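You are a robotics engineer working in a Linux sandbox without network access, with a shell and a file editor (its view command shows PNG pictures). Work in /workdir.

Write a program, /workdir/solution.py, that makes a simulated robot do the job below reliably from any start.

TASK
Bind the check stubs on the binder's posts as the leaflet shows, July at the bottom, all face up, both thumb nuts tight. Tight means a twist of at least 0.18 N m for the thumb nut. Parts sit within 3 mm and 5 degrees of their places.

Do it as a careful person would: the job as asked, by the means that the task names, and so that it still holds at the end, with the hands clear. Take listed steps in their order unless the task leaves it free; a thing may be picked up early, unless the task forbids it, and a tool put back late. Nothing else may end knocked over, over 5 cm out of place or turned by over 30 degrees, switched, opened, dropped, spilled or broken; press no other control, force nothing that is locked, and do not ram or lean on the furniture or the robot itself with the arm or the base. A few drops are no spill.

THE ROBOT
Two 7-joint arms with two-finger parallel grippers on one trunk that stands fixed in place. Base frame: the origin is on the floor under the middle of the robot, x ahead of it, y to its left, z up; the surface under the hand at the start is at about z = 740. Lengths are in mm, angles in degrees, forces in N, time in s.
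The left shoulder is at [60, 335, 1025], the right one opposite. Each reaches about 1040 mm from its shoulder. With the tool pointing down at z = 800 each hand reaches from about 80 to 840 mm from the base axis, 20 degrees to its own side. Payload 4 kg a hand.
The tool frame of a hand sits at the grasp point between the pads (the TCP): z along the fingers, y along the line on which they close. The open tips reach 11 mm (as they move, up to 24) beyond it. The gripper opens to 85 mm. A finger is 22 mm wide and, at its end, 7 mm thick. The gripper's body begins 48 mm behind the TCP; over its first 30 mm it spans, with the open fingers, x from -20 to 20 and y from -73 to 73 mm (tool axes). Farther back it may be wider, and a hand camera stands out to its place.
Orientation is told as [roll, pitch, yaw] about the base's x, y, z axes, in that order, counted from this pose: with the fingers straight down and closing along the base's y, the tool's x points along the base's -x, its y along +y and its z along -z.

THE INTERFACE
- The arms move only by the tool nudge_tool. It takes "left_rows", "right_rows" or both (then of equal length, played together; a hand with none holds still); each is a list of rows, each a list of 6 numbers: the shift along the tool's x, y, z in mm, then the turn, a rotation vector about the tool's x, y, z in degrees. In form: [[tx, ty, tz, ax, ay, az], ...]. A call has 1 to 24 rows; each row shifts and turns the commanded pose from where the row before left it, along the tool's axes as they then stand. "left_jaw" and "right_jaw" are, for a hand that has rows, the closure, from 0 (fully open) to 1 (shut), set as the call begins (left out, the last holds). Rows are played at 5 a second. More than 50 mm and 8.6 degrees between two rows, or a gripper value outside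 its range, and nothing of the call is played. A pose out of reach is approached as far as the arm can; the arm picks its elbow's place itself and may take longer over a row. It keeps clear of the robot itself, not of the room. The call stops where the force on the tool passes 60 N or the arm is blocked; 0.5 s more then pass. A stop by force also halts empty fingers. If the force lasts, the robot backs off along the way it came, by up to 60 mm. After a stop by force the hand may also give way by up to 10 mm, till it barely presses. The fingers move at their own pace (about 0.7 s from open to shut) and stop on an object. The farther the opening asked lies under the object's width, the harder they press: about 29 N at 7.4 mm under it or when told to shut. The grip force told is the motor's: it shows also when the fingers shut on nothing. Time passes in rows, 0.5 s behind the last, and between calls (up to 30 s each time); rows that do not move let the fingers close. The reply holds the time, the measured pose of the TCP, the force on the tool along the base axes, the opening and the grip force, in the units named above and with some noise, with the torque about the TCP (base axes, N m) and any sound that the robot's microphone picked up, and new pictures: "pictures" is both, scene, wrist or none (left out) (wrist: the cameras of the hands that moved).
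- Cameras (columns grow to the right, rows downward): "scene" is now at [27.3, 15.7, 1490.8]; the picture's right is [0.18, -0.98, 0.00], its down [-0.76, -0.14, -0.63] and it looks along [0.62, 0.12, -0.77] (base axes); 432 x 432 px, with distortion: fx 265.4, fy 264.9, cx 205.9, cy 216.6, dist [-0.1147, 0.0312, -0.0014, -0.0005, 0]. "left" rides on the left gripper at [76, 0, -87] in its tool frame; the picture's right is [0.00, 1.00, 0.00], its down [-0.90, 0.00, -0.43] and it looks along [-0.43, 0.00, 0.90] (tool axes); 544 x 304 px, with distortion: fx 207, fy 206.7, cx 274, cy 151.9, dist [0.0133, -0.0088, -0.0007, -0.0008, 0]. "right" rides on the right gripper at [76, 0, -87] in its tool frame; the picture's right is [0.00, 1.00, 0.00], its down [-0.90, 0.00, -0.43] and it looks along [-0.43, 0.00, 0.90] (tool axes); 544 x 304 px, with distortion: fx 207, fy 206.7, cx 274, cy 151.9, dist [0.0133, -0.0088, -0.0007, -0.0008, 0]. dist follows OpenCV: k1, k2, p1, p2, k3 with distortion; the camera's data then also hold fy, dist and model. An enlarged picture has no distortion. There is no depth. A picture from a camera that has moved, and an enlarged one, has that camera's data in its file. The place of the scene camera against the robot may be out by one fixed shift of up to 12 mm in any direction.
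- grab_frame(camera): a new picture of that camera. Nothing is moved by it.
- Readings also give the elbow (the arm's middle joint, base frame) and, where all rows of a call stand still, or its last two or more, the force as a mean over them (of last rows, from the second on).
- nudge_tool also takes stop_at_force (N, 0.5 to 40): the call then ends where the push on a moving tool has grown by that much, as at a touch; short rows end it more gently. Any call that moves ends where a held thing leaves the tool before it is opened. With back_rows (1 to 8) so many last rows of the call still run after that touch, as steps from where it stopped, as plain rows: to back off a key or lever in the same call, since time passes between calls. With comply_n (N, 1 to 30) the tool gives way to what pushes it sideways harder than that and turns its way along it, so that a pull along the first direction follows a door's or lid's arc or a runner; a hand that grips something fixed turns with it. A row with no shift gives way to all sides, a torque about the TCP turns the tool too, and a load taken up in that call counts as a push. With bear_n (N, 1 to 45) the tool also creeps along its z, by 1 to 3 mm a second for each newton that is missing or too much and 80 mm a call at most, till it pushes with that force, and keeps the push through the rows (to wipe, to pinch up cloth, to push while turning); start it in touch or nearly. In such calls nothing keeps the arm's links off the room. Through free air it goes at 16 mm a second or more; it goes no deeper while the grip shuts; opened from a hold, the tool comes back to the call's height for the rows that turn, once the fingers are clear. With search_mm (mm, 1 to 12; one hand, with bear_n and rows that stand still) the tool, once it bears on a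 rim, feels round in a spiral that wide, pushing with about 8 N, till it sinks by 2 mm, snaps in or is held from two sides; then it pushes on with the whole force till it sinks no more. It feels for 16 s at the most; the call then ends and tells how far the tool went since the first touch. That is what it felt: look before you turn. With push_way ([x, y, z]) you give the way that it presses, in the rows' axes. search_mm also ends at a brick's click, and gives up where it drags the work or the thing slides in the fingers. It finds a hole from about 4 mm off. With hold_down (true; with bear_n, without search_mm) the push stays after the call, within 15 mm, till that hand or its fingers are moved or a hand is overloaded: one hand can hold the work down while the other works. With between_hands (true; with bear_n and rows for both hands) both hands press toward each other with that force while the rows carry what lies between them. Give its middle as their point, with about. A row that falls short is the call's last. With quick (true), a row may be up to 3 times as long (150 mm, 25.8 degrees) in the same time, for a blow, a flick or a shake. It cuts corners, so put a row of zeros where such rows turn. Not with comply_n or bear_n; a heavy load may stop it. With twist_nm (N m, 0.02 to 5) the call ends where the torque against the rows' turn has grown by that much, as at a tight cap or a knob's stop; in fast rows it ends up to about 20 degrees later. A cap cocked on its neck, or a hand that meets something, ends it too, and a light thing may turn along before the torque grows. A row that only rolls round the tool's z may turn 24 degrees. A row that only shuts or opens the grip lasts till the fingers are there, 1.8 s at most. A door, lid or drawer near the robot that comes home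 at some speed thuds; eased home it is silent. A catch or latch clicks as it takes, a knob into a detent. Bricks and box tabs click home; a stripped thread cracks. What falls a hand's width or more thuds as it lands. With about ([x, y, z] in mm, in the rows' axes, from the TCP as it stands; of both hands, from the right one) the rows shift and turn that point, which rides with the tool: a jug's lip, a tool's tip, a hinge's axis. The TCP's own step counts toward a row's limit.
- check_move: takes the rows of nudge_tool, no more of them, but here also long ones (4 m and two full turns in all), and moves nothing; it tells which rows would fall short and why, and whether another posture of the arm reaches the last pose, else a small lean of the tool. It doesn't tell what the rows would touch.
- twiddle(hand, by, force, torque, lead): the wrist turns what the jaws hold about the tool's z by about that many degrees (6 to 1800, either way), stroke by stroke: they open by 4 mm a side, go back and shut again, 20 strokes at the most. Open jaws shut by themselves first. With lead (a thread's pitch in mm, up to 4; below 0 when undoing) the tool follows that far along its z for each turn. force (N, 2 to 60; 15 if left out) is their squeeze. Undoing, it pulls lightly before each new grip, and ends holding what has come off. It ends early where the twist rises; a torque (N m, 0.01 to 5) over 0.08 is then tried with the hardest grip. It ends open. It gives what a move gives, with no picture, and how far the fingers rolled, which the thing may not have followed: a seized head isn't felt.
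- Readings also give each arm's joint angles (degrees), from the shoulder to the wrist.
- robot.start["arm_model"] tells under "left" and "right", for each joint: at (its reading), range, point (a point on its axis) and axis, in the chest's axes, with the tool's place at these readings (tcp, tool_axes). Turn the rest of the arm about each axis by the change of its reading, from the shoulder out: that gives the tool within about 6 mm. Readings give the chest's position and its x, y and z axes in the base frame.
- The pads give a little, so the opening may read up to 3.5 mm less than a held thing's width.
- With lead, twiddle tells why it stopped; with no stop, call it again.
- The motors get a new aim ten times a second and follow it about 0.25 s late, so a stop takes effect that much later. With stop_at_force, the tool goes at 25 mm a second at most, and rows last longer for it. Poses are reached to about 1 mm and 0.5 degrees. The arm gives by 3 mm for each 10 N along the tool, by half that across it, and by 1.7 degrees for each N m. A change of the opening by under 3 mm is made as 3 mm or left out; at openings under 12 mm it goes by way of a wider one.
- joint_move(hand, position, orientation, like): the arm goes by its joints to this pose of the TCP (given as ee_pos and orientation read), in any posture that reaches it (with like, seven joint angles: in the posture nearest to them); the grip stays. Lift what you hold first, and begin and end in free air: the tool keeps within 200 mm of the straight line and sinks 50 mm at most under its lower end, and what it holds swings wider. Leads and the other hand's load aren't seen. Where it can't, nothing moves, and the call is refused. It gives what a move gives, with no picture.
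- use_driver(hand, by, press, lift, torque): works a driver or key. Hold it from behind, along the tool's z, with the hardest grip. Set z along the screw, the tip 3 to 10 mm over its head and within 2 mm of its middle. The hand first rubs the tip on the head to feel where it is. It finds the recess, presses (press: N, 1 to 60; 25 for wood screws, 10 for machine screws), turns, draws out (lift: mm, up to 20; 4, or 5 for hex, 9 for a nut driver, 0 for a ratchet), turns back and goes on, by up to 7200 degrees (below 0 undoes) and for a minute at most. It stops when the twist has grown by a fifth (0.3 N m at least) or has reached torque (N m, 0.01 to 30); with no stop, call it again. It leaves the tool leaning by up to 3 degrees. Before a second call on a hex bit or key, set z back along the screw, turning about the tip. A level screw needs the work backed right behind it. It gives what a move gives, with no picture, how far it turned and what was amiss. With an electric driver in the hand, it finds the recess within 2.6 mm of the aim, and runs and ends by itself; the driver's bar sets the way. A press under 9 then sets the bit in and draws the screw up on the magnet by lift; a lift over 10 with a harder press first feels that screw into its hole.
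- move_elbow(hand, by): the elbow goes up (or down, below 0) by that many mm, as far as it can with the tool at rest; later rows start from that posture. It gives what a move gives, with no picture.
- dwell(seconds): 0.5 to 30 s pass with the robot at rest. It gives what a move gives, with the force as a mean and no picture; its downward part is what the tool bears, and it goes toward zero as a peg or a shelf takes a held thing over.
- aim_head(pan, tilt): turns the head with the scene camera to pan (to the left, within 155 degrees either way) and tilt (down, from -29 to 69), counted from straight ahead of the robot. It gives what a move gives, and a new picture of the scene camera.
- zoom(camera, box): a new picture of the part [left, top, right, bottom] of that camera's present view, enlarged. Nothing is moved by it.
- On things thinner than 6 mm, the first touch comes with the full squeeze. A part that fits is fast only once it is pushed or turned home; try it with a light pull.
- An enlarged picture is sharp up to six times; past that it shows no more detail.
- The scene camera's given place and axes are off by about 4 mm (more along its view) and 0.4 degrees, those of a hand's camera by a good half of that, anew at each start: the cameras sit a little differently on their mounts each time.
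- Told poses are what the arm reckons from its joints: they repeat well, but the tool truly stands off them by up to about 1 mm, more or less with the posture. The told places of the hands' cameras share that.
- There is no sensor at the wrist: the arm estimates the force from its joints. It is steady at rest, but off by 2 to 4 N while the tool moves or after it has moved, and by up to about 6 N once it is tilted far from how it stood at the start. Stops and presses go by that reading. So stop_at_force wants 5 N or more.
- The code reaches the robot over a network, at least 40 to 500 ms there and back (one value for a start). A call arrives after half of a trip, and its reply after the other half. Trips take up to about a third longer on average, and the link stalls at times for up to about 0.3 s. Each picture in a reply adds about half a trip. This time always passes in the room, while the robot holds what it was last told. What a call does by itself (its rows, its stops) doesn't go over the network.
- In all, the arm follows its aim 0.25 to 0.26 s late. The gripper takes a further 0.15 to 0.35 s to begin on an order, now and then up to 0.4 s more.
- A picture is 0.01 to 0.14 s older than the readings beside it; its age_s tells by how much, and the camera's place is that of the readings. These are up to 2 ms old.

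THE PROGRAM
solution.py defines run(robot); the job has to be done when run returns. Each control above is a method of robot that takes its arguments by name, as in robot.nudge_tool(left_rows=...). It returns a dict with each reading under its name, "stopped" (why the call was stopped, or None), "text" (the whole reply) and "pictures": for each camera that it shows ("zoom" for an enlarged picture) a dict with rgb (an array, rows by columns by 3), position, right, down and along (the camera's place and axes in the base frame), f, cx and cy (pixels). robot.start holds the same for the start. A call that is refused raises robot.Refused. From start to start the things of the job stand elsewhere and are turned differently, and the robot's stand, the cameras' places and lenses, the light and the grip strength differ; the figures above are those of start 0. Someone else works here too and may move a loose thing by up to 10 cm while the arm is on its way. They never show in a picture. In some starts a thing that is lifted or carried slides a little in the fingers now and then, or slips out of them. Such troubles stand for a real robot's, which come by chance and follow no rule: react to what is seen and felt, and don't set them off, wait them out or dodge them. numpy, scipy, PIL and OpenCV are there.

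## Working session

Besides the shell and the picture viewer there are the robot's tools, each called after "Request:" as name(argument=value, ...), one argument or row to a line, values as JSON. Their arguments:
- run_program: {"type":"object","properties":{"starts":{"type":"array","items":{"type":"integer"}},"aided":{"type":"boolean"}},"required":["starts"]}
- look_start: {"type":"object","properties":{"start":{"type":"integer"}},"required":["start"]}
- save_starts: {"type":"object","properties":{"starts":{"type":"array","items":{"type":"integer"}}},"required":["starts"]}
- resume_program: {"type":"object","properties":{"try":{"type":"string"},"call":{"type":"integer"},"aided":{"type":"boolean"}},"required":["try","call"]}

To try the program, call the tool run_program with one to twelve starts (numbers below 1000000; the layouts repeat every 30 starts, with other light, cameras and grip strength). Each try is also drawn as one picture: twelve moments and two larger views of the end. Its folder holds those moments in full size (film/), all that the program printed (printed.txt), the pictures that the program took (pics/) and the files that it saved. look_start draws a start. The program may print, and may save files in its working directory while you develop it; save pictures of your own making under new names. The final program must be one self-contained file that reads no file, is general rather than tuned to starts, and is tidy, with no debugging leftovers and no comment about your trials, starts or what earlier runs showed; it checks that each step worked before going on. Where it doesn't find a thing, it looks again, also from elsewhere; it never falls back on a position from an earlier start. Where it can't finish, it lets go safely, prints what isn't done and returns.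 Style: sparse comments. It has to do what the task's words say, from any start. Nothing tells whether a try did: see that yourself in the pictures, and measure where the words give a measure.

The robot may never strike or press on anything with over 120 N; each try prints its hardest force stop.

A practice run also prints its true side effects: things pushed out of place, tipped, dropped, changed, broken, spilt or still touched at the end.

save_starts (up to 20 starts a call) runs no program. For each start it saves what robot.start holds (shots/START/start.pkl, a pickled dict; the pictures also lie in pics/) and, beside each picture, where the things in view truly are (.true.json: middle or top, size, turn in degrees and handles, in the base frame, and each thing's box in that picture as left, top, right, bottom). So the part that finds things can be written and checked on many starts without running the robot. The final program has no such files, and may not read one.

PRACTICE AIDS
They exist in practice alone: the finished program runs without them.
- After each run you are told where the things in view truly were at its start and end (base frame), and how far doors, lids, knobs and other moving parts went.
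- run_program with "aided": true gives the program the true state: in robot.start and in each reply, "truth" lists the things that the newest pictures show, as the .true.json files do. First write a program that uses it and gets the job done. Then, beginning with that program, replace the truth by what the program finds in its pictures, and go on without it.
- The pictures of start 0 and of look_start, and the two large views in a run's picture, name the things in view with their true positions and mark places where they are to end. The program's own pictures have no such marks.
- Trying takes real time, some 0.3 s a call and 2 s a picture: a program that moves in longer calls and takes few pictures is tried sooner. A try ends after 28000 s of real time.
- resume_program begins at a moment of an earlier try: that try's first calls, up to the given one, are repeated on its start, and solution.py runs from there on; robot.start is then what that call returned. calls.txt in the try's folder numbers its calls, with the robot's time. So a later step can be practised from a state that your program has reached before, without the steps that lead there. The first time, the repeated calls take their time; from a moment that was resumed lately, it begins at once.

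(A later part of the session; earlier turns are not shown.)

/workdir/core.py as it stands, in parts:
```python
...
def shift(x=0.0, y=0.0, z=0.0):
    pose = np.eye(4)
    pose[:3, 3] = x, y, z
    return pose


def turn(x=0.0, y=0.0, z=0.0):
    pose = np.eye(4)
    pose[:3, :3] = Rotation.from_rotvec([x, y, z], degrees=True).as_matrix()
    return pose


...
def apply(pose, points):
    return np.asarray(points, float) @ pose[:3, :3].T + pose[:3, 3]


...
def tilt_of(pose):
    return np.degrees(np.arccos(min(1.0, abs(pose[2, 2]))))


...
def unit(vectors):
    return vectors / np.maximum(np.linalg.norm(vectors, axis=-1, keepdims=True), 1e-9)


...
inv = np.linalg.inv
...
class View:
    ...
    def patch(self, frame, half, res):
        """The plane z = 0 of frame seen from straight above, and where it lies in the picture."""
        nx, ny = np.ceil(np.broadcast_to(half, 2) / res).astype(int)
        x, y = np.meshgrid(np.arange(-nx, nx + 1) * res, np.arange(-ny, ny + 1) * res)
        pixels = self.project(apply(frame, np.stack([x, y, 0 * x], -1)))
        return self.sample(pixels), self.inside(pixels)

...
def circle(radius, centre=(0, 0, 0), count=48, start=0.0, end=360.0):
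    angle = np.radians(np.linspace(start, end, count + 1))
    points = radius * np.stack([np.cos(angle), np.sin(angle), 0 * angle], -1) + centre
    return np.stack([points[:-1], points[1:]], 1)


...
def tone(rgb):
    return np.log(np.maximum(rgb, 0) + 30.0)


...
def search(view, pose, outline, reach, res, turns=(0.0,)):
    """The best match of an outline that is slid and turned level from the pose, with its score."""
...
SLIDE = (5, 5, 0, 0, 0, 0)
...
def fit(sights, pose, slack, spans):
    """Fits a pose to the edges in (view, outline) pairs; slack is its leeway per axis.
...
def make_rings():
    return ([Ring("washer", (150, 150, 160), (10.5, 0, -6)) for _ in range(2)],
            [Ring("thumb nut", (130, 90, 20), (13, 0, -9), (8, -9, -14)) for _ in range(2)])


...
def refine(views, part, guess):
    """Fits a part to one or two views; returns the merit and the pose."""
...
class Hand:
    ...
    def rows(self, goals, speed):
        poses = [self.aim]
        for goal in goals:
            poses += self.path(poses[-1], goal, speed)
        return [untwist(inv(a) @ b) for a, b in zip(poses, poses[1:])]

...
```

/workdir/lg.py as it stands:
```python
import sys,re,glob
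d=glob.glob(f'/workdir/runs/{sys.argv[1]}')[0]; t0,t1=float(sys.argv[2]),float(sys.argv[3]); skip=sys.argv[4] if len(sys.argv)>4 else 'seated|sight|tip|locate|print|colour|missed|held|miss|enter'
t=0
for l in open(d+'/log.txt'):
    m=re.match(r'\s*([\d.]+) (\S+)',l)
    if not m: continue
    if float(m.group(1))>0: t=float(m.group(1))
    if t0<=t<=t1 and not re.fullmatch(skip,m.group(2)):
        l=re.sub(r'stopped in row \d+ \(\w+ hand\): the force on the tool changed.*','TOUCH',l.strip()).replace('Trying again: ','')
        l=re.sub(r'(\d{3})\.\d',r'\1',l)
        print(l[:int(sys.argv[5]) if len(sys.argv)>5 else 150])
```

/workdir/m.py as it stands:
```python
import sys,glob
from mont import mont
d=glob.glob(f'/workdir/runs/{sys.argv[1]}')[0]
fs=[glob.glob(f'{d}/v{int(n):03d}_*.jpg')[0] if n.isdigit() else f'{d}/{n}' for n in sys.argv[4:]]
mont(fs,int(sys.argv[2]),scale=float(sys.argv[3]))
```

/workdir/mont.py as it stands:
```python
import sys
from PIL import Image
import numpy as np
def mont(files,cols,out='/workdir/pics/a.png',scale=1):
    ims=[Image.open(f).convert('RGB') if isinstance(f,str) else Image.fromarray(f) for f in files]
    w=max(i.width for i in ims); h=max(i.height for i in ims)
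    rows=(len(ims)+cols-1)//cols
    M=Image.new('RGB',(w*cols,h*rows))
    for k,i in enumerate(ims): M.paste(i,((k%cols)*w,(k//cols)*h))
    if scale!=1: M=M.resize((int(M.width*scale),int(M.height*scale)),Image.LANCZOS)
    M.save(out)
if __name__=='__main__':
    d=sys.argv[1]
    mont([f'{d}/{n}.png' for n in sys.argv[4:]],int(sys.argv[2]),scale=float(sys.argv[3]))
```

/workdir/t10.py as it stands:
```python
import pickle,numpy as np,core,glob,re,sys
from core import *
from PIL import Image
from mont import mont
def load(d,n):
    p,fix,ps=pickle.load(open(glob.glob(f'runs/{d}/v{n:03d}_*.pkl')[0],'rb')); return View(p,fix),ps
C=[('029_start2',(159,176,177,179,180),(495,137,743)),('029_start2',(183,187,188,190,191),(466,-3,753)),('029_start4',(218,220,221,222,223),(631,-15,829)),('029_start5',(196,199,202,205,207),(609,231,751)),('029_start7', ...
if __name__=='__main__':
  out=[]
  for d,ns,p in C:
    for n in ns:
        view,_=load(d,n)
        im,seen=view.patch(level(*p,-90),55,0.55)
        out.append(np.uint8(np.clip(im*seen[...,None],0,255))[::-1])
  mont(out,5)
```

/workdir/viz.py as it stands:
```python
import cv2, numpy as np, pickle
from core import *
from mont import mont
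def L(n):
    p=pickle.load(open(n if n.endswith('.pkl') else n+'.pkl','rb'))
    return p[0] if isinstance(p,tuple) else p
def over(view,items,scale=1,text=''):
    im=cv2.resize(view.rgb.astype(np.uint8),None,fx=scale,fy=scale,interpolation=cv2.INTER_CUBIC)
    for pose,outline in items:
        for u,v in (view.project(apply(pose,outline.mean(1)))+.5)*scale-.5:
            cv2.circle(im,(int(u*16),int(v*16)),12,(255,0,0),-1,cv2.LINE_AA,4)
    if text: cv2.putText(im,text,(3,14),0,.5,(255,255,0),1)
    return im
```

```bash
cd /workdir && python3 - <<'EOF'
import glob,collections,numpy as np
R=collections.OrderedDict()
for f in sorted(glob.glob('runs/039_*/log.txt')):
    for l in open(f):
        w=l.split()
        if w[1]=='EXP': R.setdefault(w[2],[]).append([float(x) for x in w[3:10]])
for k,v in R.items():
    v=np.array(v); print(f'{k:9s}',v[:,0].astype(int),'turn',np.abs(v[:,1]).max(),'short %.1f f1 %.1f fu %.1f fz %.1f dir %.2f'%tuple(v[:,2:].mean(0)))
EOF
```

```text
r6        [15 16 18 18 17 15] turn 0.0 short -0.7 f1 0.7 fu -1.7 fz 6.2 dir 0.00
r3        [11 14 15 13 14 11] turn 0.0 short -0.6 f1 0.4 fu -0.9 fz 2.4 dir 0.00
r12       [16 16 17 17 19 17] turn 0.0 short -0.7 f1 0.5 fu -4.5 fz 11.1 dir 0.00
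r20       [22 21 22 21 23 22] turn 0.0 short -0.6 f1 1.5 fu -8.3 fz 20.5 dir 0.00
r6x       [17 15 17 17 17 16] turn 1.0 short -0.6 f1 1.1 fu -3.2 fz 6.1 dir 0.00
r6open    [20 20 18 20 21 20] turn 1.0 short -0.4 f1 0.8 fu -2.8 fz 4.7 dir 0.00
r12open   [19 18 19 18 19 19] turn 1.0 short -0.4 f1 0.9 fu -4.8 fz 11.7 dir 0.00
r6p       [18 18 21 19 19 17] turn 0.0 short -0.6 f1 0.8 fu -1.7 fz 5.3 dir 0.00
r6px      [16 14 16 16 17 15] turn 0.0 short -0.7 f1 1.1 fu -3.0 fz 8.0 dir -0.26
r6mx      [17 20 14 12 16 16] turn 0.0 short -0.6 f1 0.6 fu -2.1 fz 4.8 dir 0.26
r6roll    [16 14 16 13 14 16] turn 0.0 short -1.4 f1 1.8 fu -3.7 fz 8.2 dir -0.26
r6rollm   [19 14 10 14 16 17] turn 0.0 short -1.4 f1 1.8 fu -2.3 fz 4.2 dir 0.26
r6slow    [14 19 15 17 16 16] turn 0.0 short -0.7 f1 1.0 fu -2.7 fz 5.7 dir 0.00
rfix      [13 11 10 12 13 14] turn 1.0 short -0.6 f1 3.4 fu -1.2 fz 3.0 dir 0.00
p         [26 27 25 26 26 27] turn 1.0 short 1.4 f1 1.0 fu -1.9 fz 4.1 dir 0.00
pp        [30 18 18 30 29 29] turn 4.0 short 1.4 f1 1.3 fu -0.3 fz -0.7 dir 0.00
ppl       [17 18 17 18 19 18] turn 3.0 short 1.4 f1 0.9 fu -0.4 fz -0.1 dir 0.00
px        [35 34 35 36 35 35] turn 0.0 short 1.4 f1 0.4 fu 0.5 fz -0.1 dir 0.00
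ppx       [37 36 36 36 36 36] turn 2.0 short 1.3 f1 0.7 fu -0.7 fz 0.8 dir -0.26
pmx       [14 14 14 14 15 16] turn 1.0 short 1.4 f1 0.9 fu -1.1 fz 4.6 dir 0.26
proll     [27 27 27 26 28 26] turn 1.0 short 0.6 f1 0.7 fu -1.4 fz 3.6 dir -0.26
prollm    [22 21 23 21 20 22] turn 0.0 short 0.7 f1 1.0 fu -1.8 fz 3.3 dir 0.26
pdeep     [31 29 30 30 29 29] turn 1.0 short 1.5 f1 0.8 fu -2.5 fz 5.0 dir 0.00
ppdeep    [27 20 19 22 19 28] turn 4.0 short 1.5 f1 0.9 fu -0.3 fz 1.9 dir 0.00
```

```bash
cd /workdir && python3 sh.py 037_start13 2616 3380 | cut -c1-170; echo; python3 sh.py 037_start17 2780 3190 | cut -c1-300; echo; python3 sh.py 037_start17 745 1250 | cut -c1-200
```

```text
T[394 -29 752 62 155]
2624 S376 n378[392 -29 756 -140 17] down0.1 shut23.9 set n380[385 100 745 -123 2] down-2.7 shut23.9 SHORT SHORT "other hand does not get at thumb nut" T[430 -8 934 -180 9
2699 set n385[464 92 754 -60 0] down2.2 shut25.5 low press "thumb nut is not in place" T[457 -42 840 -91 0]
2793 f403- S404 f405- n407[474 -120 837 -78 2] RUB408[-8 13]notclear T[457 -42 840 -91 0]
2837 n413[474 -120 842 -78 15] RUB414[-13 -8]notclear T[457 -42 840 -91 0]
2858 n418[475 -122 844 21 14] RUB419[75 0] short-4.2 T[457 -42 840 -91 0]
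2893 f423- S424 f425- n427[475 -118 844 -78 2] RUB428[-7 39]notclear T[457 -42 840 -91 0]
2932 n432[474 -119 830 -78 1] RUB433[52 19] short-2.6 T[457 -42 840 -91 0]
2958 n437[474 -119 826 -78 3] RUB438[0 40]notclear T[457 -42 840 -91 0]
2977 n442[474 -119 829 -78 1] RUB443[54 -10]notclear T[457 -42 840 -91 0]
2996 n447[474 -120 828 -78 1] RUB448[-7 39]notclear T[457 -42 840 -91 0]
3015 n452[474 -120 829 -78 2] RUB453[87 50]notclear T[457 -42 840 -91 0]
3032 f456- S457 f458- n460[474 -120 838 -158 2] RUB461[74 13]notclear T[457 -42 840 -91 0]
3070 f464- S465 f466- n468[475 -119 829 62 2] RUB469[-7 39]notclear T[457 -42 840 -91 0]
3106 n473[474 -119 829 62 1] RUB474[54 -10]notclear T[457 -42 840 -91 0]
3124 n478[475 -119 828 62 1] RUB479[-42 -35]notclear T[457 -42 840 -91 0]
3142 n483[474 -119 839 3 5] RUB484[98 17]notclear T[457 -42 840 -91 0]
3164 f487- S488 f489- n491[474 -120 828 142 0] RUB492[-13 -74]notclear T[457 -42 840 -91 0]
3202 f495- S496 f497- n499[474 -120 829 122 2] RUB500[-7 39]notclear T[457 -42 840 -91 0]
3242 n504[474 -119 829 122 0] RUB505[54 -10]notclear T[457 -42 840 -91 0]
3259 n509[475 -120 830 122 1] RUB510[-7 39] short-2.5 T[457 -42 840 -91 0]
3286 n514[474 -118 829 121 1] down-3.9 shut25.8 handed set n517[464 92 758 -120 1] down-2.0 shut23.9 low RESULT ok thumb  near 759 s 20 troubles

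n361[581 138 742 -0 1] down-4.2 shut25.2 handed set n364[415 -134 760 8 2] down-3.3 shut24.1 INJECT thumb nut late T[449 17 840 73 0]
2854 f368- S369 n372[] S373 f375- f376- f377- S378 S379 S380 f381- f382- S383 f385- f386- "thumb nut is not to be seen" T[449 17 840 73 0]
3018 S389 S391 f393- f394- f395- S396 f397- S398 S399 f400- f401- f402- S403 n405[] f406- f407- "thumb nut is not to be seen" T[449 17 840 73 0]
3182 RESULT FAILED thumb  late 341 s 2 troubles "Stopped: thumb nut is not to be seen" "Not done: putting on thumb nut" "Not done: tightening a thumb nut" "Not done: tightening a thumb nut"

T[522 0 769 33 58]
755 S105 f106- n108[] f109- S110 f112- S113 n115[] S116 f117- n119[] S120 f121- S122 f124- "October stubs is not to be seen" T[522 0 769 33 58]
1004 S128 f129- f130- S131 n133[525 -5 772 38 59] PUSH134[13 8] short-2.9 T[534 2 751 43 7]
1082 SHORT "arm fell short" T[534 2 751 43 7]
1096 SHORT f141- S142 n144[534 0 756 43 7] RUB145[15 -3] short4.5 T[545 3 747 47 2]
1165 n150[545 2 752 47 2] RUB151[25 0] short1.9 T[569 3 747 48 2]
1204 n156[568 5 753 48 2] down-0.8 shut54.0 low RESULT ok Octobe near 502 s 5 troubles
```

```bash
cd /workdir && python3 lg.py 037_start13 2680 2840 | cut -c1-200 | grep -v "^ *0.0 \|tip\|rings" | head -50; python3 m.py 037_start13 3 0.8 385 386 387 388 389 407 408 414 510; cp pics/a.png pics/b.png;  python3 m.py 037_start17 3 0.8 365 368 371 372 404 405
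```

```text
2684 down -2.68 [4.70 4.30 2.60] -
2687 shut 23.9 35.4 [4.50 3.30 2.60]
2698 SHORT [430 -91.0 934 -89.9 90.0] [10.4 -2.27 -26.4 0.10 -6.80 0.02]  | right hand out of reach, approached as far as the arm can: row 12 (row 12:
2699 SHORT [430 -91.0 934 -89.9 90.0] [8.67 -1.17 -21.2 0.20 -5.78 0.50]  | right hand out of reach, approached as far as the arm can: row 1 (row 1: j
2699 PRINT the other hand does not get at the thumb nut
2699 TROUBLE   TRUE [430 -8.00 934 -180 90] [457 -42.0 840 -91.0 0]
2712 set down [465 93.3 758 -59.7 0.00] [465 93.8 767 -162 0.32] [3.80 0.10 -1.60]
2739 far thumb nut [464 92.1 757 -59.7 2.27] v384
2741 near [464 92.1 754 -59.7 0.48] v385
2747 down 2.18 [4.00 2.30 -1.10] TOUCH
2750 shut 25.5 36.4 [4.20 3.10 0.10]
2773 low -3.66 [2.00 1.10 -2.80] 25.5 -
2785 press -0.95 [3.30 0.60 -1.00]
2792 PRINT the thumb nut is not in place
2792 TROUBLE   TRUE [457 -42.0 840 -91.0 0] [473 -121 835 107 180]
2809 far thumb nut - v403
2815 survey [0 0 0 0 0 0 0 1 0 0 0 2 2] v404
2825 far thumb nut - v405
2830 far thumb nut [474 -119 841 -78.4 8.64] v406
2833 near [473 -120 836 -78.4 1.73] v407
2837 drag [473 -120 836 -78.4 0.00] [-7.50 13.0 0.00] 21.0 [473 -120 861 -117 0.00] 0.00 False v408
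2837 PRINT there was no room to take the thumb nut
2837 TROUBLE   TRUE [457 -42.0 840 -91.0 0] [473 -121 835 107 180]
```

View /workdir/pics/b.png

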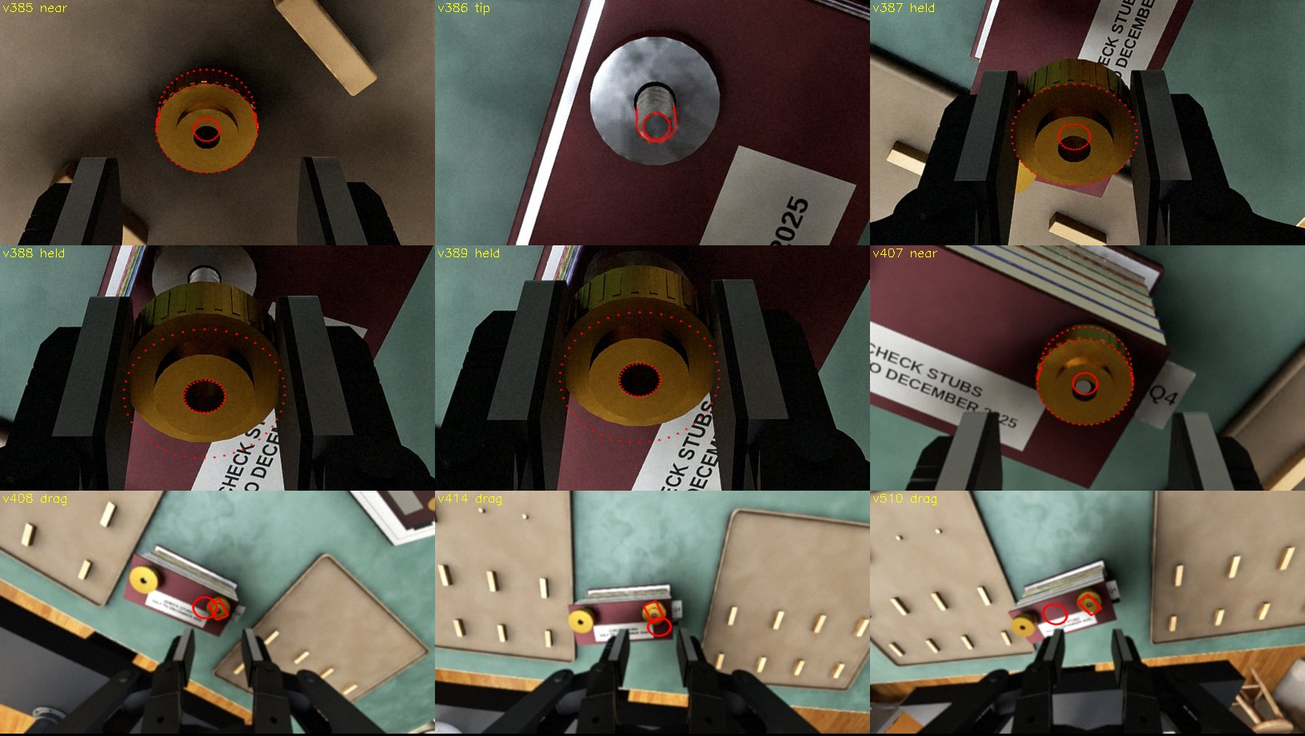

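View /workdir/pics/a.png

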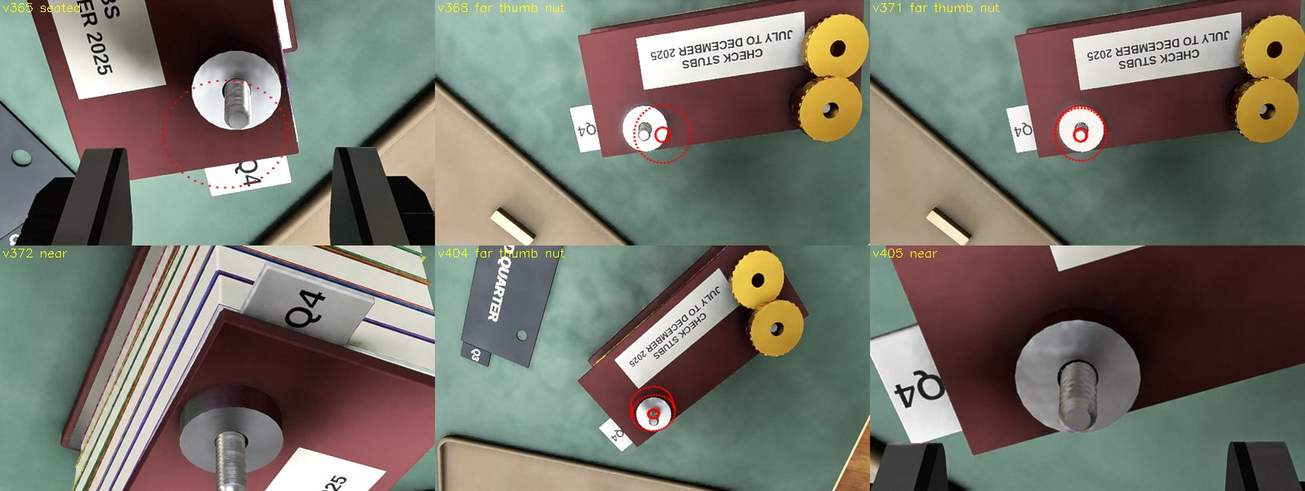

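```bash
cd /workdir && awk '/v365/,/v386/' runs/037_start17/log.txt | grep -E "rings|survey|far" | cut -c1-260; awk '/set down \[464.6/,/v386/' runs/037_start13/log.txt | head -30| cut -c1-200;  grep -B14 -A1 "v385" runs/037_start13/log.txt | cut -c1-160; cat t34.py t35.py mock.py
```

```text
2871.9 far thumb nut - v368
2877.4 rings [[[465.9 -5.52 827.5] 0.60] [[461.0 16.0 827.5] 0.55] [[628.4 77.2 758.0] 0] [[890.6 545.0 758.0] 0]] 
2877.4 rings [[[460.1 -4.83 835.5] 0.72] [[491.2 76.1 835.5] 0.55] [[457.4 4.24 835.5] 0]] 
2877.4 survey [0 0 0 2 3 0 0 2 0 1 1 1 1] v369
2889.3 far thumb nut [449.0 16.0 849.7 52.2 1.27] v370
2897.3 far thumb nut [494.4 85.2 813.5 52.3 3.29] v371
2909.6 rings [[[479.7 11.4 827.5] 0] [[497.9 29.5 827.5] 0] [[565.0 10.00 758.0] 0] [[370.0 448.8 758.0] 0]] 
2909.6 rings [[[462.6 -1.67 835.5] 0.80] [[500.2 78.0 835.5] 0.53] [[298.1 463.1 758.0] 0] [[290.3 71.6 758.0] 0]] 
2909.6 survey [0 0 0 2 3 0 0 2 0 0 0 1 1] v373
2919.1 far thumb nut [448.9 16.0 850.1 52.2 2.45] v374
2926.9 far thumb nut - v375
2932.6 far thumb nut - v376
2938.0 far thumb nut - v377
2946.5 rings [[[511.0 146.5 758.0] 0] [[635.6 155.0 758.0] 0] [[312.2 151.8 758.0] 0] [[598.7 157.5 758.0] 0]] 
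2946.5 rings [] 
2946.5 survey [0 0 0 2 3 0 0 2 0 0 0 0 0] v378
2957.9 rings [[[691.6 132.2 758.0] 0] [[718.5 215.6 758.0] 0] [[676.6 380.3 758.0] 0] [[868.1 216.2 758.0] 0]] 
2957.9 rings [] 
2957.9 survey [0 0 0 2 3 0 0 2 0 0 0 0 0] v379
2969.4 rings [] 
2969.4 rings [[[309.7 -321.6 758.0] 0] [[312.8 -362.2 758.0] 0]] 
2969.4 survey [0 0 0 2 3 0 0 2 0 0 0 0 0] v380
2974.8 far thumb nut - v381
2978.6 far thumb nut - v382
2990.9 rings [[[473.4 19.5 758.0] 0] [[500.0 22.4 827.5] 0] [[640.0 123.1 758.0] 0] [[543.1 107.5 758.0] 0]] 
2990.9 rings [[[472.4 -10.2 835.5] 0] [[516.4 36.1 758.0] 0] [[491.1 27.0 758.0] 0]] 
2990.9 survey [0 0 0 2 3 0 0 2 0 0 0 0 0] v383
2999.9 far thumb nut [449.4 16.1 849.0 104.0 2.03] v384
3008.1 far thumb nut - v385
3012.4 far thumb nut - v386
   0.0 looks 0.80 0.17 
   0.0 looks 0.80 0.17 
   0.0 looks 0.74 0.16 
   0.0 looks 0.80 0.17 
   0.0 looks 0.79 0.16 
   0.0 looks 0.80 0.17 
   0.0 locate 1.42 [464.2 92.1 754.0 -59.7 0.48] 1.00 
   0.0 looks 0.75 0.16 
   0.0 looks 0.77 0.18 
   0.0 looks 0.74 0.16 
   0.0 looks 0.75 0.15 
   0.0 looks 0.75 0.15 
   0.0 looks 0.74 0.16 
   0.0 locate 1.42 [464.2 92.1 754.0 -59.7 0.48] 1.00 
2741.5 near [464.2 92.1 754.0 -59.7 0.48] v385
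2747.5 down 2.18 [4.00 2.30 -1.10] stopped in row 10 (left hand): the force on the tool changed by as much as was asked; the  
import pickle,numpy as np,glob,re,sys,time,importlib
core=importlib.import_module(sys.argv[1])
LOG=[]
core.note=lambda j,n,*v,**k: LOG.append((n,v))
W,N=core.make_rings(); res={}
for d in sorted(glob.glob('runs/030_*')+glob.glob('runs/033_*')):
    for l in open(f'{d}/log.txt'):
        m=re.search(r' far (washer|thumb nut) (\S+).* v(\d+)',l) or re.search(r' far (washer|thumb nut) (-) v(\d+)',l)
        if not m: continue
        n=int(m.group(3)); p,fix,ps=pickle.load(open(glob.glob(f'{d}/v{n:03d}_*.pkl')[0],'rb'))
        if m.group(2)!='-' and core.tilt_of(ps[0])<20: continue
        key=(d[5:],m.group(1)[0],*np.round(ps[0][:2,3]/12).astype(int).tolist())
        if key in res: continue
        view=core.View(p,fix); ring=W[0] if m.group(1)=='washer' else N[0]; LOG.clear()
        q=core.locate([view],ring,core.level(*ps[0][:2,3],max(ps[0][2,3],748)),34)
        res[key]=(n,LOG[-1][1][0],q)
pickle.dump(res,open(f'rings_{sys.argv[1]}.pkl','wb')); print(len(res))
import pickle
from t10 import *
from viz import over
import dbg
A,B=(pickle.load(open(f'rings_{n}.pkl','rb')) for n in ('core_old','core'))
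W,N=make_rings(); out=[]
for k in A:
    (n,ma,a),(_,mb,b)=A[k],B[k]
    if (a is None)!=(b is None) or a is not None and (apart(a,b)>3 or abs(a[2,2]-b[2,2])>.2) or b is not None and tilt_of(b)>50:
        print(len(out),k[:2],n,'%.2f'%ma,dbg.fmt(a),'|','%.2f'%mb,dbg.fmt(b))
        view,_=load(k[0],n); p=a if b is None else b; ring=W[0] if k[1]=='w' else N[0]
        c=(view.project(p[:3,3])*2).astype(int)+100
        im=np.pad(over(view,[(p,ring.edges(view,p))],2),((100,100),(100,100),(0,0)))[c[1]-100:c[1]+100,c[0]-100:c[0]+100].copy()
        cv2.putText(im,str(len(out)),(3,14),0,.5,(255,255,0),1); out.append(im)
mont(out,8)
import pickle,numpy as np,core
from core import *
from tr import *
class R:
    class Refused(Exception): pass
def job(s):
    r=R(); r.start=pickle.load(open(f'/workdir/shots/{s%30}/start.pkl','rb'))
    core.note=lambda *a,**k:None
    j=Job(r)
    return j
```

```bash
cd /workdir && cat > t38.py <<'EOF'
import pickle,numpy as np,glob,re,core
from t10 import *
core.note=lambda *a,**k:None
W,N=make_rings(); nut=N[0]; rows=[]
for d in sorted(glob.glob('runs/03[0-57]_*')):
    far=None
    if not glob.glob(d+'/log.txt'): continue
    for l in open(f'{d}/log.txt'):
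        m=re.search(r' far (.*?) (\[|-).* ?v(\d+)',l)
        if m: far=(m[1],int(m[3]))
        m=re.search(r' near \[.* v(\d+)',l)
        if m and far[0]=='thumb nut':
            n=int(m[1]); (a,_),(b,ps)=load(d[5:],far[1]),load(d[5:],n); p=ps[0]
            if tilt_of(p)>25: continue
            up=p if p[2,2]>0 else p@shift(z=-9)@turn(y=180)
            dn=up@shift(z=-9)@turn(y=180)
            ru,rd=(max((refine([a,b],nut,shift(z=dz)@q) for dz in (-3,0,3)),key=first) for q in (up,dn))
            rows.append((d[5:],n,p[2,2]>0,ru,rd))
pickle.dump(rows,open('nutsides.pkl','wb'))
for r in sorted(rows,key=lambda r:r[3][0]-r[4][0]):
    if r[3][0]-r[4][0]<0.25: print(r[0],r[1],r[2],'%.2f %.2f'%(r[3][0],r[4][0]))
print(len(rows))
EOF
time python3 t38.py
```

```text
037_start9 415 False 1.27 1.49
037_start13 437 False 1.27 1.46
037_start13 478 False 1.24 1.41
037_start13 432 False 1.35 1.50
037_start13 447 False 1.31 1.44
037_start13 452 False 1.43 1.50
037_start13 514 False 1.38 1.44
033_start32 197 False 1.36 1.41
037_start13 442 False 1.37 1.41
037_start17 361 False 1.43 1.47
037_start13 499 False 1.31 1.35
037_start13 473 False 1.37 1.41
037_start13 468 False 1.32 1.35
033_start32 195 True 1.39 1.41
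037_start13 504 False 1.40 1.42
037_start13 491 False 1.39 1.41
037_start13 509 False 1.34 1.35
037_start13 427 True 1.36 1.35
037_start13 380 False 1.54 1.53
037_start13 413 True 1.38 1.36
037_start13 407 True 1.37 1.32
037_start13 385 True 1.40 1.33
037_start13 378 True 1.52 1.37
037_start13 418 True 1.34 1.18
037_start13 460 True 1.50 1.31
106
real	0m23.387s
user	0m23.198s
sys	0m0.164s
```

```bash
cd /workdir && cat > t39.py <<'EOF'
import pickle
from t10 import *
rows=pickle.load(open('nutsides.pkl','rb')); res=[]; ims=[]
def hub(view,up):
    top=up@shift(z=5); toward=unit(apply(inv(top),view.eye)[:2])
    a=search(view,top,circle(8.0),2.0,0.3)[1]
    b=search(view,top,np.r_[circle(8.0),circle(3.3,count=20)],2.0,0.3)[1]
    image=tone(view.patch(up,12,0.25)[0]); n=image.shape[0]//2
    r=np.hypot(*np.mgrid[-n:n+1,-n:n+1])*0.25
    s=np.linalg.norm(np.gradient(cv2.GaussianBlur(image,(0,0),1.5),axis=(0,1)),axis=(0,3))[(r>5)&(r<10.5)]
    return a,b,np.percentile(s,90),np.percentile(s,90)/np.median(s)
for d,n,isup,ru,rd in rows:
    view,_=load(d,n); up=ru[1]
    down=not isup or d=='037_start13' and n>=378 and n<517 or (d,n)==('033_start32',195)
    res.append((*hub(view,up),down,d,n,np.uint8(np.clip(view.patch(up,16,0.25)[0],0,255))))
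R=np.array([r[:5] for r in res],float)
for k in range(4): print(k,'up',np.round(np.percentile(R[R[:,4]==0,k],[0,50,90,97,100]),3),'down',np.round(np.percentile(R[R[:,4]==1,k],[0,10,50,100]),3))
res.sort(key=lambda r:r[0]); 
u=[r for r in res if not r[4]][-10:]; d=[r for r in res if r[4]][:10]
print([(r[5],r[6],round(float(r[0]),2)) for r in u+d])
mont([r[7] for r in u+d],10)
EOF
python3 t39.py
```

```text
0 up [0.231 0.347 0.379 0.401 0.422] down [0.317 0.327 0.384 0.576]
1 up [0.202 0.261 0.311 0.334 0.344] down [0.327 0.424 0.519 0.665]
2 up [0.009 0.019 0.051 0.07  0.202] down [0.073 0.088 0.109 0.286]
3 up [ 1.592  2.002  2.836  5.278 12.486] down [3.765 4.314 6.574 8.783]
[('035_start2', 309, 0.37), ('037_start9', 409, 0.38), ('037_start28', 375, 0.38), ('037_start13', 357, 0.38), ('032_start24', 127, 0.39), ('033_start26', 168, 0.4), ('030_start4', 307, 0.4), ('033_start23', 265, 0.4), ('035_start2', 331, 0.41), ('033_start31', 475, 0.42), ('037_start13', 509, 0.32), ('037_start13', 432, 0.32), ('037_start13', 407, 0.32), ('037_start13', 427, 0.33), ('037_start13', 483, 0.34), ('037_start13', 442, 0.35), ('037_start13', 514, 0.35), ('037_start13', 413, 0.36), ('037_start13', 504, 0.36), ('037_start13', 468, 0.36)]
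```

View /workdir/pics/a.png

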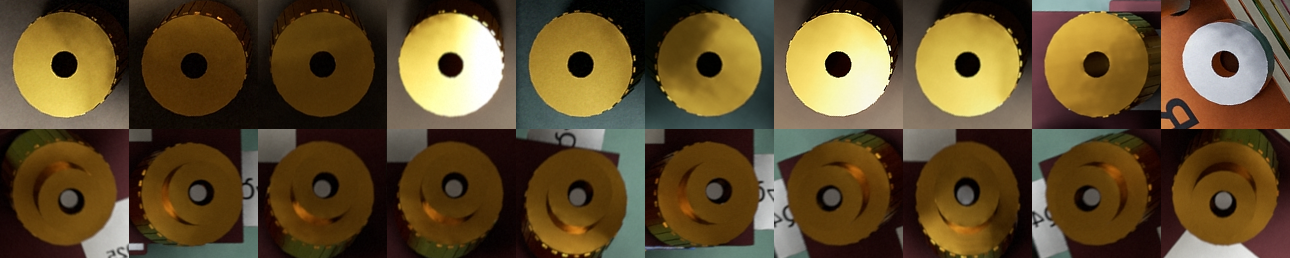

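```bash
cd /workdir && cat > t39.py <<'EOF'
import pickle
from t10 import *
rows=pickle.load(open('nutsides.pkl','rb')); res=[]; nut=make_rings()[1][0]
def hub(view,up):
    disc,q=fit([(view,nut.border)],up,SLIDE,(2,1,0.6))
    s=[search(view,disc@shift(z=z),nut.holes,0.5,0.2)[1] for z in (0,5)]
    s2=[search(view,up@shift(z=z),nut.holes,0.8,0.2)[1] for z in (0,5)]
    return s[1]-s[0],s2[1]-s2[0],s[0],q
for d,n,isup,ru,rd in rows:
    view,ps=load(d,n); up=ps[0] if isup else ps[0]@shift(z=-9)@turn(y=180)@shift(z=0)
    if not isup: up=ps[0]@shift(z=-9)@turn(y=180)
    down=not isup or d=='037_start13' and n>=378 and n<517 or (d,n)==('033_start32',195)
    res.append((*hub(view,up),down,d,n))
R=np.array([r[:5] for r in res],float)
for k in range(4): print(k,'up',np.round(np.percentile(R[R[:,4]==0,k],[0,50,90,97,100]),3),'down',np.round(np.percentile(R[R[:,4]==1,k],[0,10,50,100]),3))
res.sort(key=lambda r:r[0]); 
print([(r[5],r[6],round(float(r[0]),2)) for r in [r for r in res if not r[4]][-4:]+[r for r in res if r[4]][:4]])
EOF
python3 t39.py
```

```text
0 up [-0.973 -0.871 -0.795 -0.733 -0.289] down [-0.873 -0.38   0.51   0.832]
1 up [-0.937 -0.821 -0.734 -0.643 -0.049] down [-0.853 -0.739  0.532  0.845]
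2 up [0.311 0.93  0.954 0.958 0.964] down [0.101 0.201 0.352 0.94 ]
3 up [0.447 0.993 0.998 0.998 0.999] down [0.566 0.686 0.93  0.999]
[('032_start11', 122, -0.75), ('031_start19', 145, -0.72), ('032_start25', 123, -0.68), ('033_start31', 527, -0.29), ('037_start13', 413, -0.87), ('033_start32', 195, -0.84), ('037_start13', 378, -0.7), ('037_start13', 418, -0.06)]
```

```bash
cd /workdir && cat > t39.py <<'EOF'
import pickle
from t10 import *
rows=pickle.load(open('nutsides.pkl','rb')); res=[]; nut=make_rings()[1][0]
def hub(view,up):
    rgb=view.patch(up,12,0.25)[0]; n=rgb.shape[0]//2
    r=np.hypot(*np.mgrid[-n:n+1,-n:n+1])*0.25; m=(r>5)&(r<10.5)
    image=tone(rgb[...,0]); out=[]
    s=np.linalg.norm(np.gradient(cv2.GaussianBlur(image,(0,0),1.5)),axis=0)[m]; out.append(np.percentile(s,90))
    for a,b in ((1.2,5),(1.5,3.5)):
        s=np.abs(cv2.GaussianBlur(image,(0,0),a)-cv2.GaussianBlur(image,(0,0),b))[(r>6)&(r<10)]; out.append(np.percentile(s,90))
    s=np.linalg.norm(np.gradient(cv2.GaussianBlur(image,(0,0),1.5)),axis=0)[m]; out.append(np.percentile(s,95)-np.median(s))
    return out
for d,n,isup,ru,rd in rows:
    if d=='033_start31': continue
    view,ps=load(d,n); up=ps[0] if isup else ps[0]@shift(z=-5)@turn(y=180)@shift(z=-4)@shift(z=4)
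    if not isup: up=ps[0]@shift(z=-9)@turn(y=180)
    down=not isup or d=='037_start13' and n>=378 and n<517 or (d,n)==('033_start32',195)
    res.append((*hub(view,up),down,d,n))
R=np.array([r[:5] for r in res],float)
for k in range(4): print(k,'up',np.round(np.percentile(R[R[:,4]==0,k],[0,50,90,97,100]),3),'down',np.round(np.percentile(R[R[:,4]==1,k],[0,10,50,100]),3))
res.sort(key=lambda r:r[3]); 
print([(r[5],r[6],round(float(r[3]),3)) for r in [r for r in res if not r[4]][-4:]+[r for r in res if r[4]][:4]])
EOF
python3 t39.py
```

```text
0 up [0.    0.008 0.026 0.034 0.039] down [0.041 0.053 0.07  0.188]
1 up [0.004 0.012 0.031 0.039 0.048] down [0.08  0.108 0.141 0.337]
2 up [0.001 0.007 0.017 0.02  0.025] down [0.055 0.065 0.083 0.198]
3 up [0.    0.006 0.022 0.032 0.035] down [0.051 0.071 0.099 0.233]
[('032_start11', 122, 0.027), ('037_start13', 361, 0.033), ('033_start26', 163, 0.033), ('032_start25', 123, 0.035), ('037_start13', 413, 0.051), ('037_start13', 418, 0.063), ('033_start32', 195, 0.068), ('037_start13', 427, 0.073)]
```

```bash
cd /workdir && grep -h SHORT runs/037_*/log.txt | sed -e 's/.*SHORT//' -e 's/out of reach, approached as far as the arm can//' -e 's/(1 is at the shoulder)//'| cut -c1-260; grep -c handed runs/037_*/log.txt; awk '/v104/,/v134/' runs/037_start17/log.txt | grep -E "far|near|locate" | awk '{print}' | cut -c1-110 | head -50; python3 m.py 037_start17 3 0.8 107 108 114 115 118 119
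```

```text
 [469.7 32.2 808.1 -91.5 0.00] [16.7 -7.05 -81.2 -0.06 0.09 69.6]  | left hand : row 12 (row 12: joint 6, 7 at its end ; short by 3.0 mm and 7.0 degrees) | left joints allow a turn about the tool's z of: [360.0, 0.0]
 [380.0 440.0 1080.0 -161.1 0.10] [-47.8 394.6 149.7 -0.30 0.10 0.40]  | left hand : row 2 (row 2: joint 6, 7 at its end ; short by 40.0 mm and 0.0 degrees) | left joints allow a turn about the tool's z of: [360.0, 0.0]
 [430.8 -91.0 934.5 -89.9 90.0] [10.4 -2.27 -26.4 0.10 -6.80 0.02]  | right hand : row 12 (row 12: joint 1, 7 at its end ; short by 28.0 mm and 7.0 degrees) | right joints allow a turn about the tool's z of: [350.0, 0.0]
 [430.8 -91.0 934.5 -89.9 90.0] [8.67 -1.17 -21.2 0.20 -5.78 0.50]  | right hand : row 1 (row 1: joint 1, 7 at its end ; short by 24.0 mm and 6.0 degrees) | right joints allow a turn about the tool's z of: [350.0, 0.0]
 [546.6 11.3 894.4 -141.6 0.00] [-19.2 -50.2 3.72 0.07 -0.51 -6.78]  | left hand : row 2 (row 2: joint 1 at its end ; short by 21.0 mm and 3.0 degrees) | left joints allow a turn about the tool's z of: [300.0, -50.0]
 [380.0 440.0 1080.0 -134.8 0.46] [-197.9 367.0 140.4 -0.40 0.25 0.10]  | left hand : row 2 (row 2: joint 1 at its end ; short by 30.0 mm and 0.0 degrees) | left joints allow a turn about the tool's z of: [300.0, -50.0]
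runs/037_start13/log.txt:6
runs/037_start17/log.txt:4
runs/037_start23/log.txt:0
runs/037_start27/log.txt:5
runs/037_start28/log.txt:3
runs/037_start5/log.txt:1
runs/037_start8/log.txt:1
runs/037_start9/log.txt:6
   0.0 locate 0.59 [211.0 552.5 773.2 68.7 1.92] 1.00 
   0.0 locate 0.94 [187.9 554.1 840.2 -145.2 62.0] 0.47 
   0.0 locate 0.94 [187.9 554.1 840.2 -145.2 62.0] 0.47 
 780.3 far October stubs - v106
   0.0 locate 0.75 [219.6 -559.8 759.7 -153.8 2.39] 1.00 
   0.0 locate 1.35 [275.4 -542.5 831.5 -88.8 65.2] 0.42 
 796.6 far October stubs [275.4 -542.5 831.5 -88.8 65.2] v107
   0.0 locate 0.88 [275.5 -542.8 831.4 -88.2 65.2] 0.42 
   0.0 locate 0.88 [275.5 -542.8 831.4 -88.2 65.2] 0.42 
   0.0 locate 0.88 [275.5 -542.8 831.4 -88.2 65.2] 0.42 
 803.1 near - v108
   0.0 locate 0.97 [277.8 464.8 754.8 -89.5 2.77] 1.00 
   0.0 locate 1.04 [233.2 551.5 839.9 -1.90 31.8] 0.85 
   0.0 locate 1.05 [289.5 509.4 785.7 -87.9 59.2] 0.51 
 826.8 far October stubs - v109
   0.0 locate 1.07 [316.3 -26.7 805.7 90.0 1.66] 1.00 
   0.0 locate 1.12 [327.9 21.0 823.5 -50.0 73.0] 0.29 
   0.0 locate 1.75 [357.6 -19.4 835.1 93.1 63.1] 0.45 
 849.1 far October stubs [357.6 -19.4 835.1 93.1 63.1] v111
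   0.0 locate 1.08 [282.2 113.5 754.1 -89.6 0.49] 1.00 
   0.0 locate 1.08 [282.2 113.5 754.1 -89.6 0.49] 1.00 
   0.0 locate 1.08 [282.2 113.5 754.1 -89.6 0.49] 1.00 
 864.0 far October stubs - v112
   0.0 locate 1.03 [236.2 279.0 771.7 -91.0 4.20] 1.00 
   0.0 locate 1.05 [254.9 335.1 787.1 172.1 31.8] 0.85 
   0.0 locate 1.96 [218.5 288.5 791.5 -57.5 63.0] 0.45 
 883.4 far October stubs [218.5 288.5 791.5 -57.5 63.0] v114
   0.0 locate 0.67 [201.1 296.3 793.3 110.8 62.5] 0.46 
   0.0 locate 0.92 [218.6 281.3 804.4 -81.6 21.4] 0.93 
   0.0 locate 0.92 [218.6 281.3 804.4 -81.6 21.4] 0.93 
 895.2 near - v115
   0.0 locate 0.32 [866.3 72.4 774.6 169.0 0.11] 1.00 
   0.0 locate 0.32 [866.3 72.4 774.6 169.0 0.11] 1.00 
   0.0 locate 0.65 [844.3 13.2 828.3 161.0 59.7] 0.50 
 921.1 far October stubs - v117
   0.0 locate 1.04 [231.9 243.5 774.9 90.1 2.44] 1.00 
   0.0 locate 1.43 [246.2 241.3 803.2 100.1 62.2] 0.47 
 931.8 far October stubs [246.2 241.3 803.2 100.1 62.2] v118
   0.0 locate 1.02 [249.5 243.8 798.4 106.0 62.4] 0.46 
   0.0 locate 1.02 [249.5 243.8 798.4 106.0 62.4] 0.46 
   0.0 locate 1.02 [249.5 243.8 798.4 106.0 62.4] 0.46 
 935.8 near - v119
   0.0 locate 1.11 [281.3 -219.1 747.9 -90.8 6.15] 0.99 
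   0.0 locate 1.11 [281.3 -219.1 747.9 -90.8 6.15] 0.99 
   0.0 locate 1.11 [281.3 -219.1 747.9 -90.8 6.15] 0.99 
 956.7 far October stubs - v121
   0.0 locate 1.38 [543.7 -26.4 772.8 49.9 58.4] 0.52 
 984.9 far October stubs [543.7 -26.4 772.8 49.9 58.4] v123
   0.0 locate 1.02 [282.2 -277.3 762.2 -90.1 2.11] 1.00 
   0.0 locate 1.02 [282.2 -277.3 762.2 -90.1 2.11] 1.00 
```

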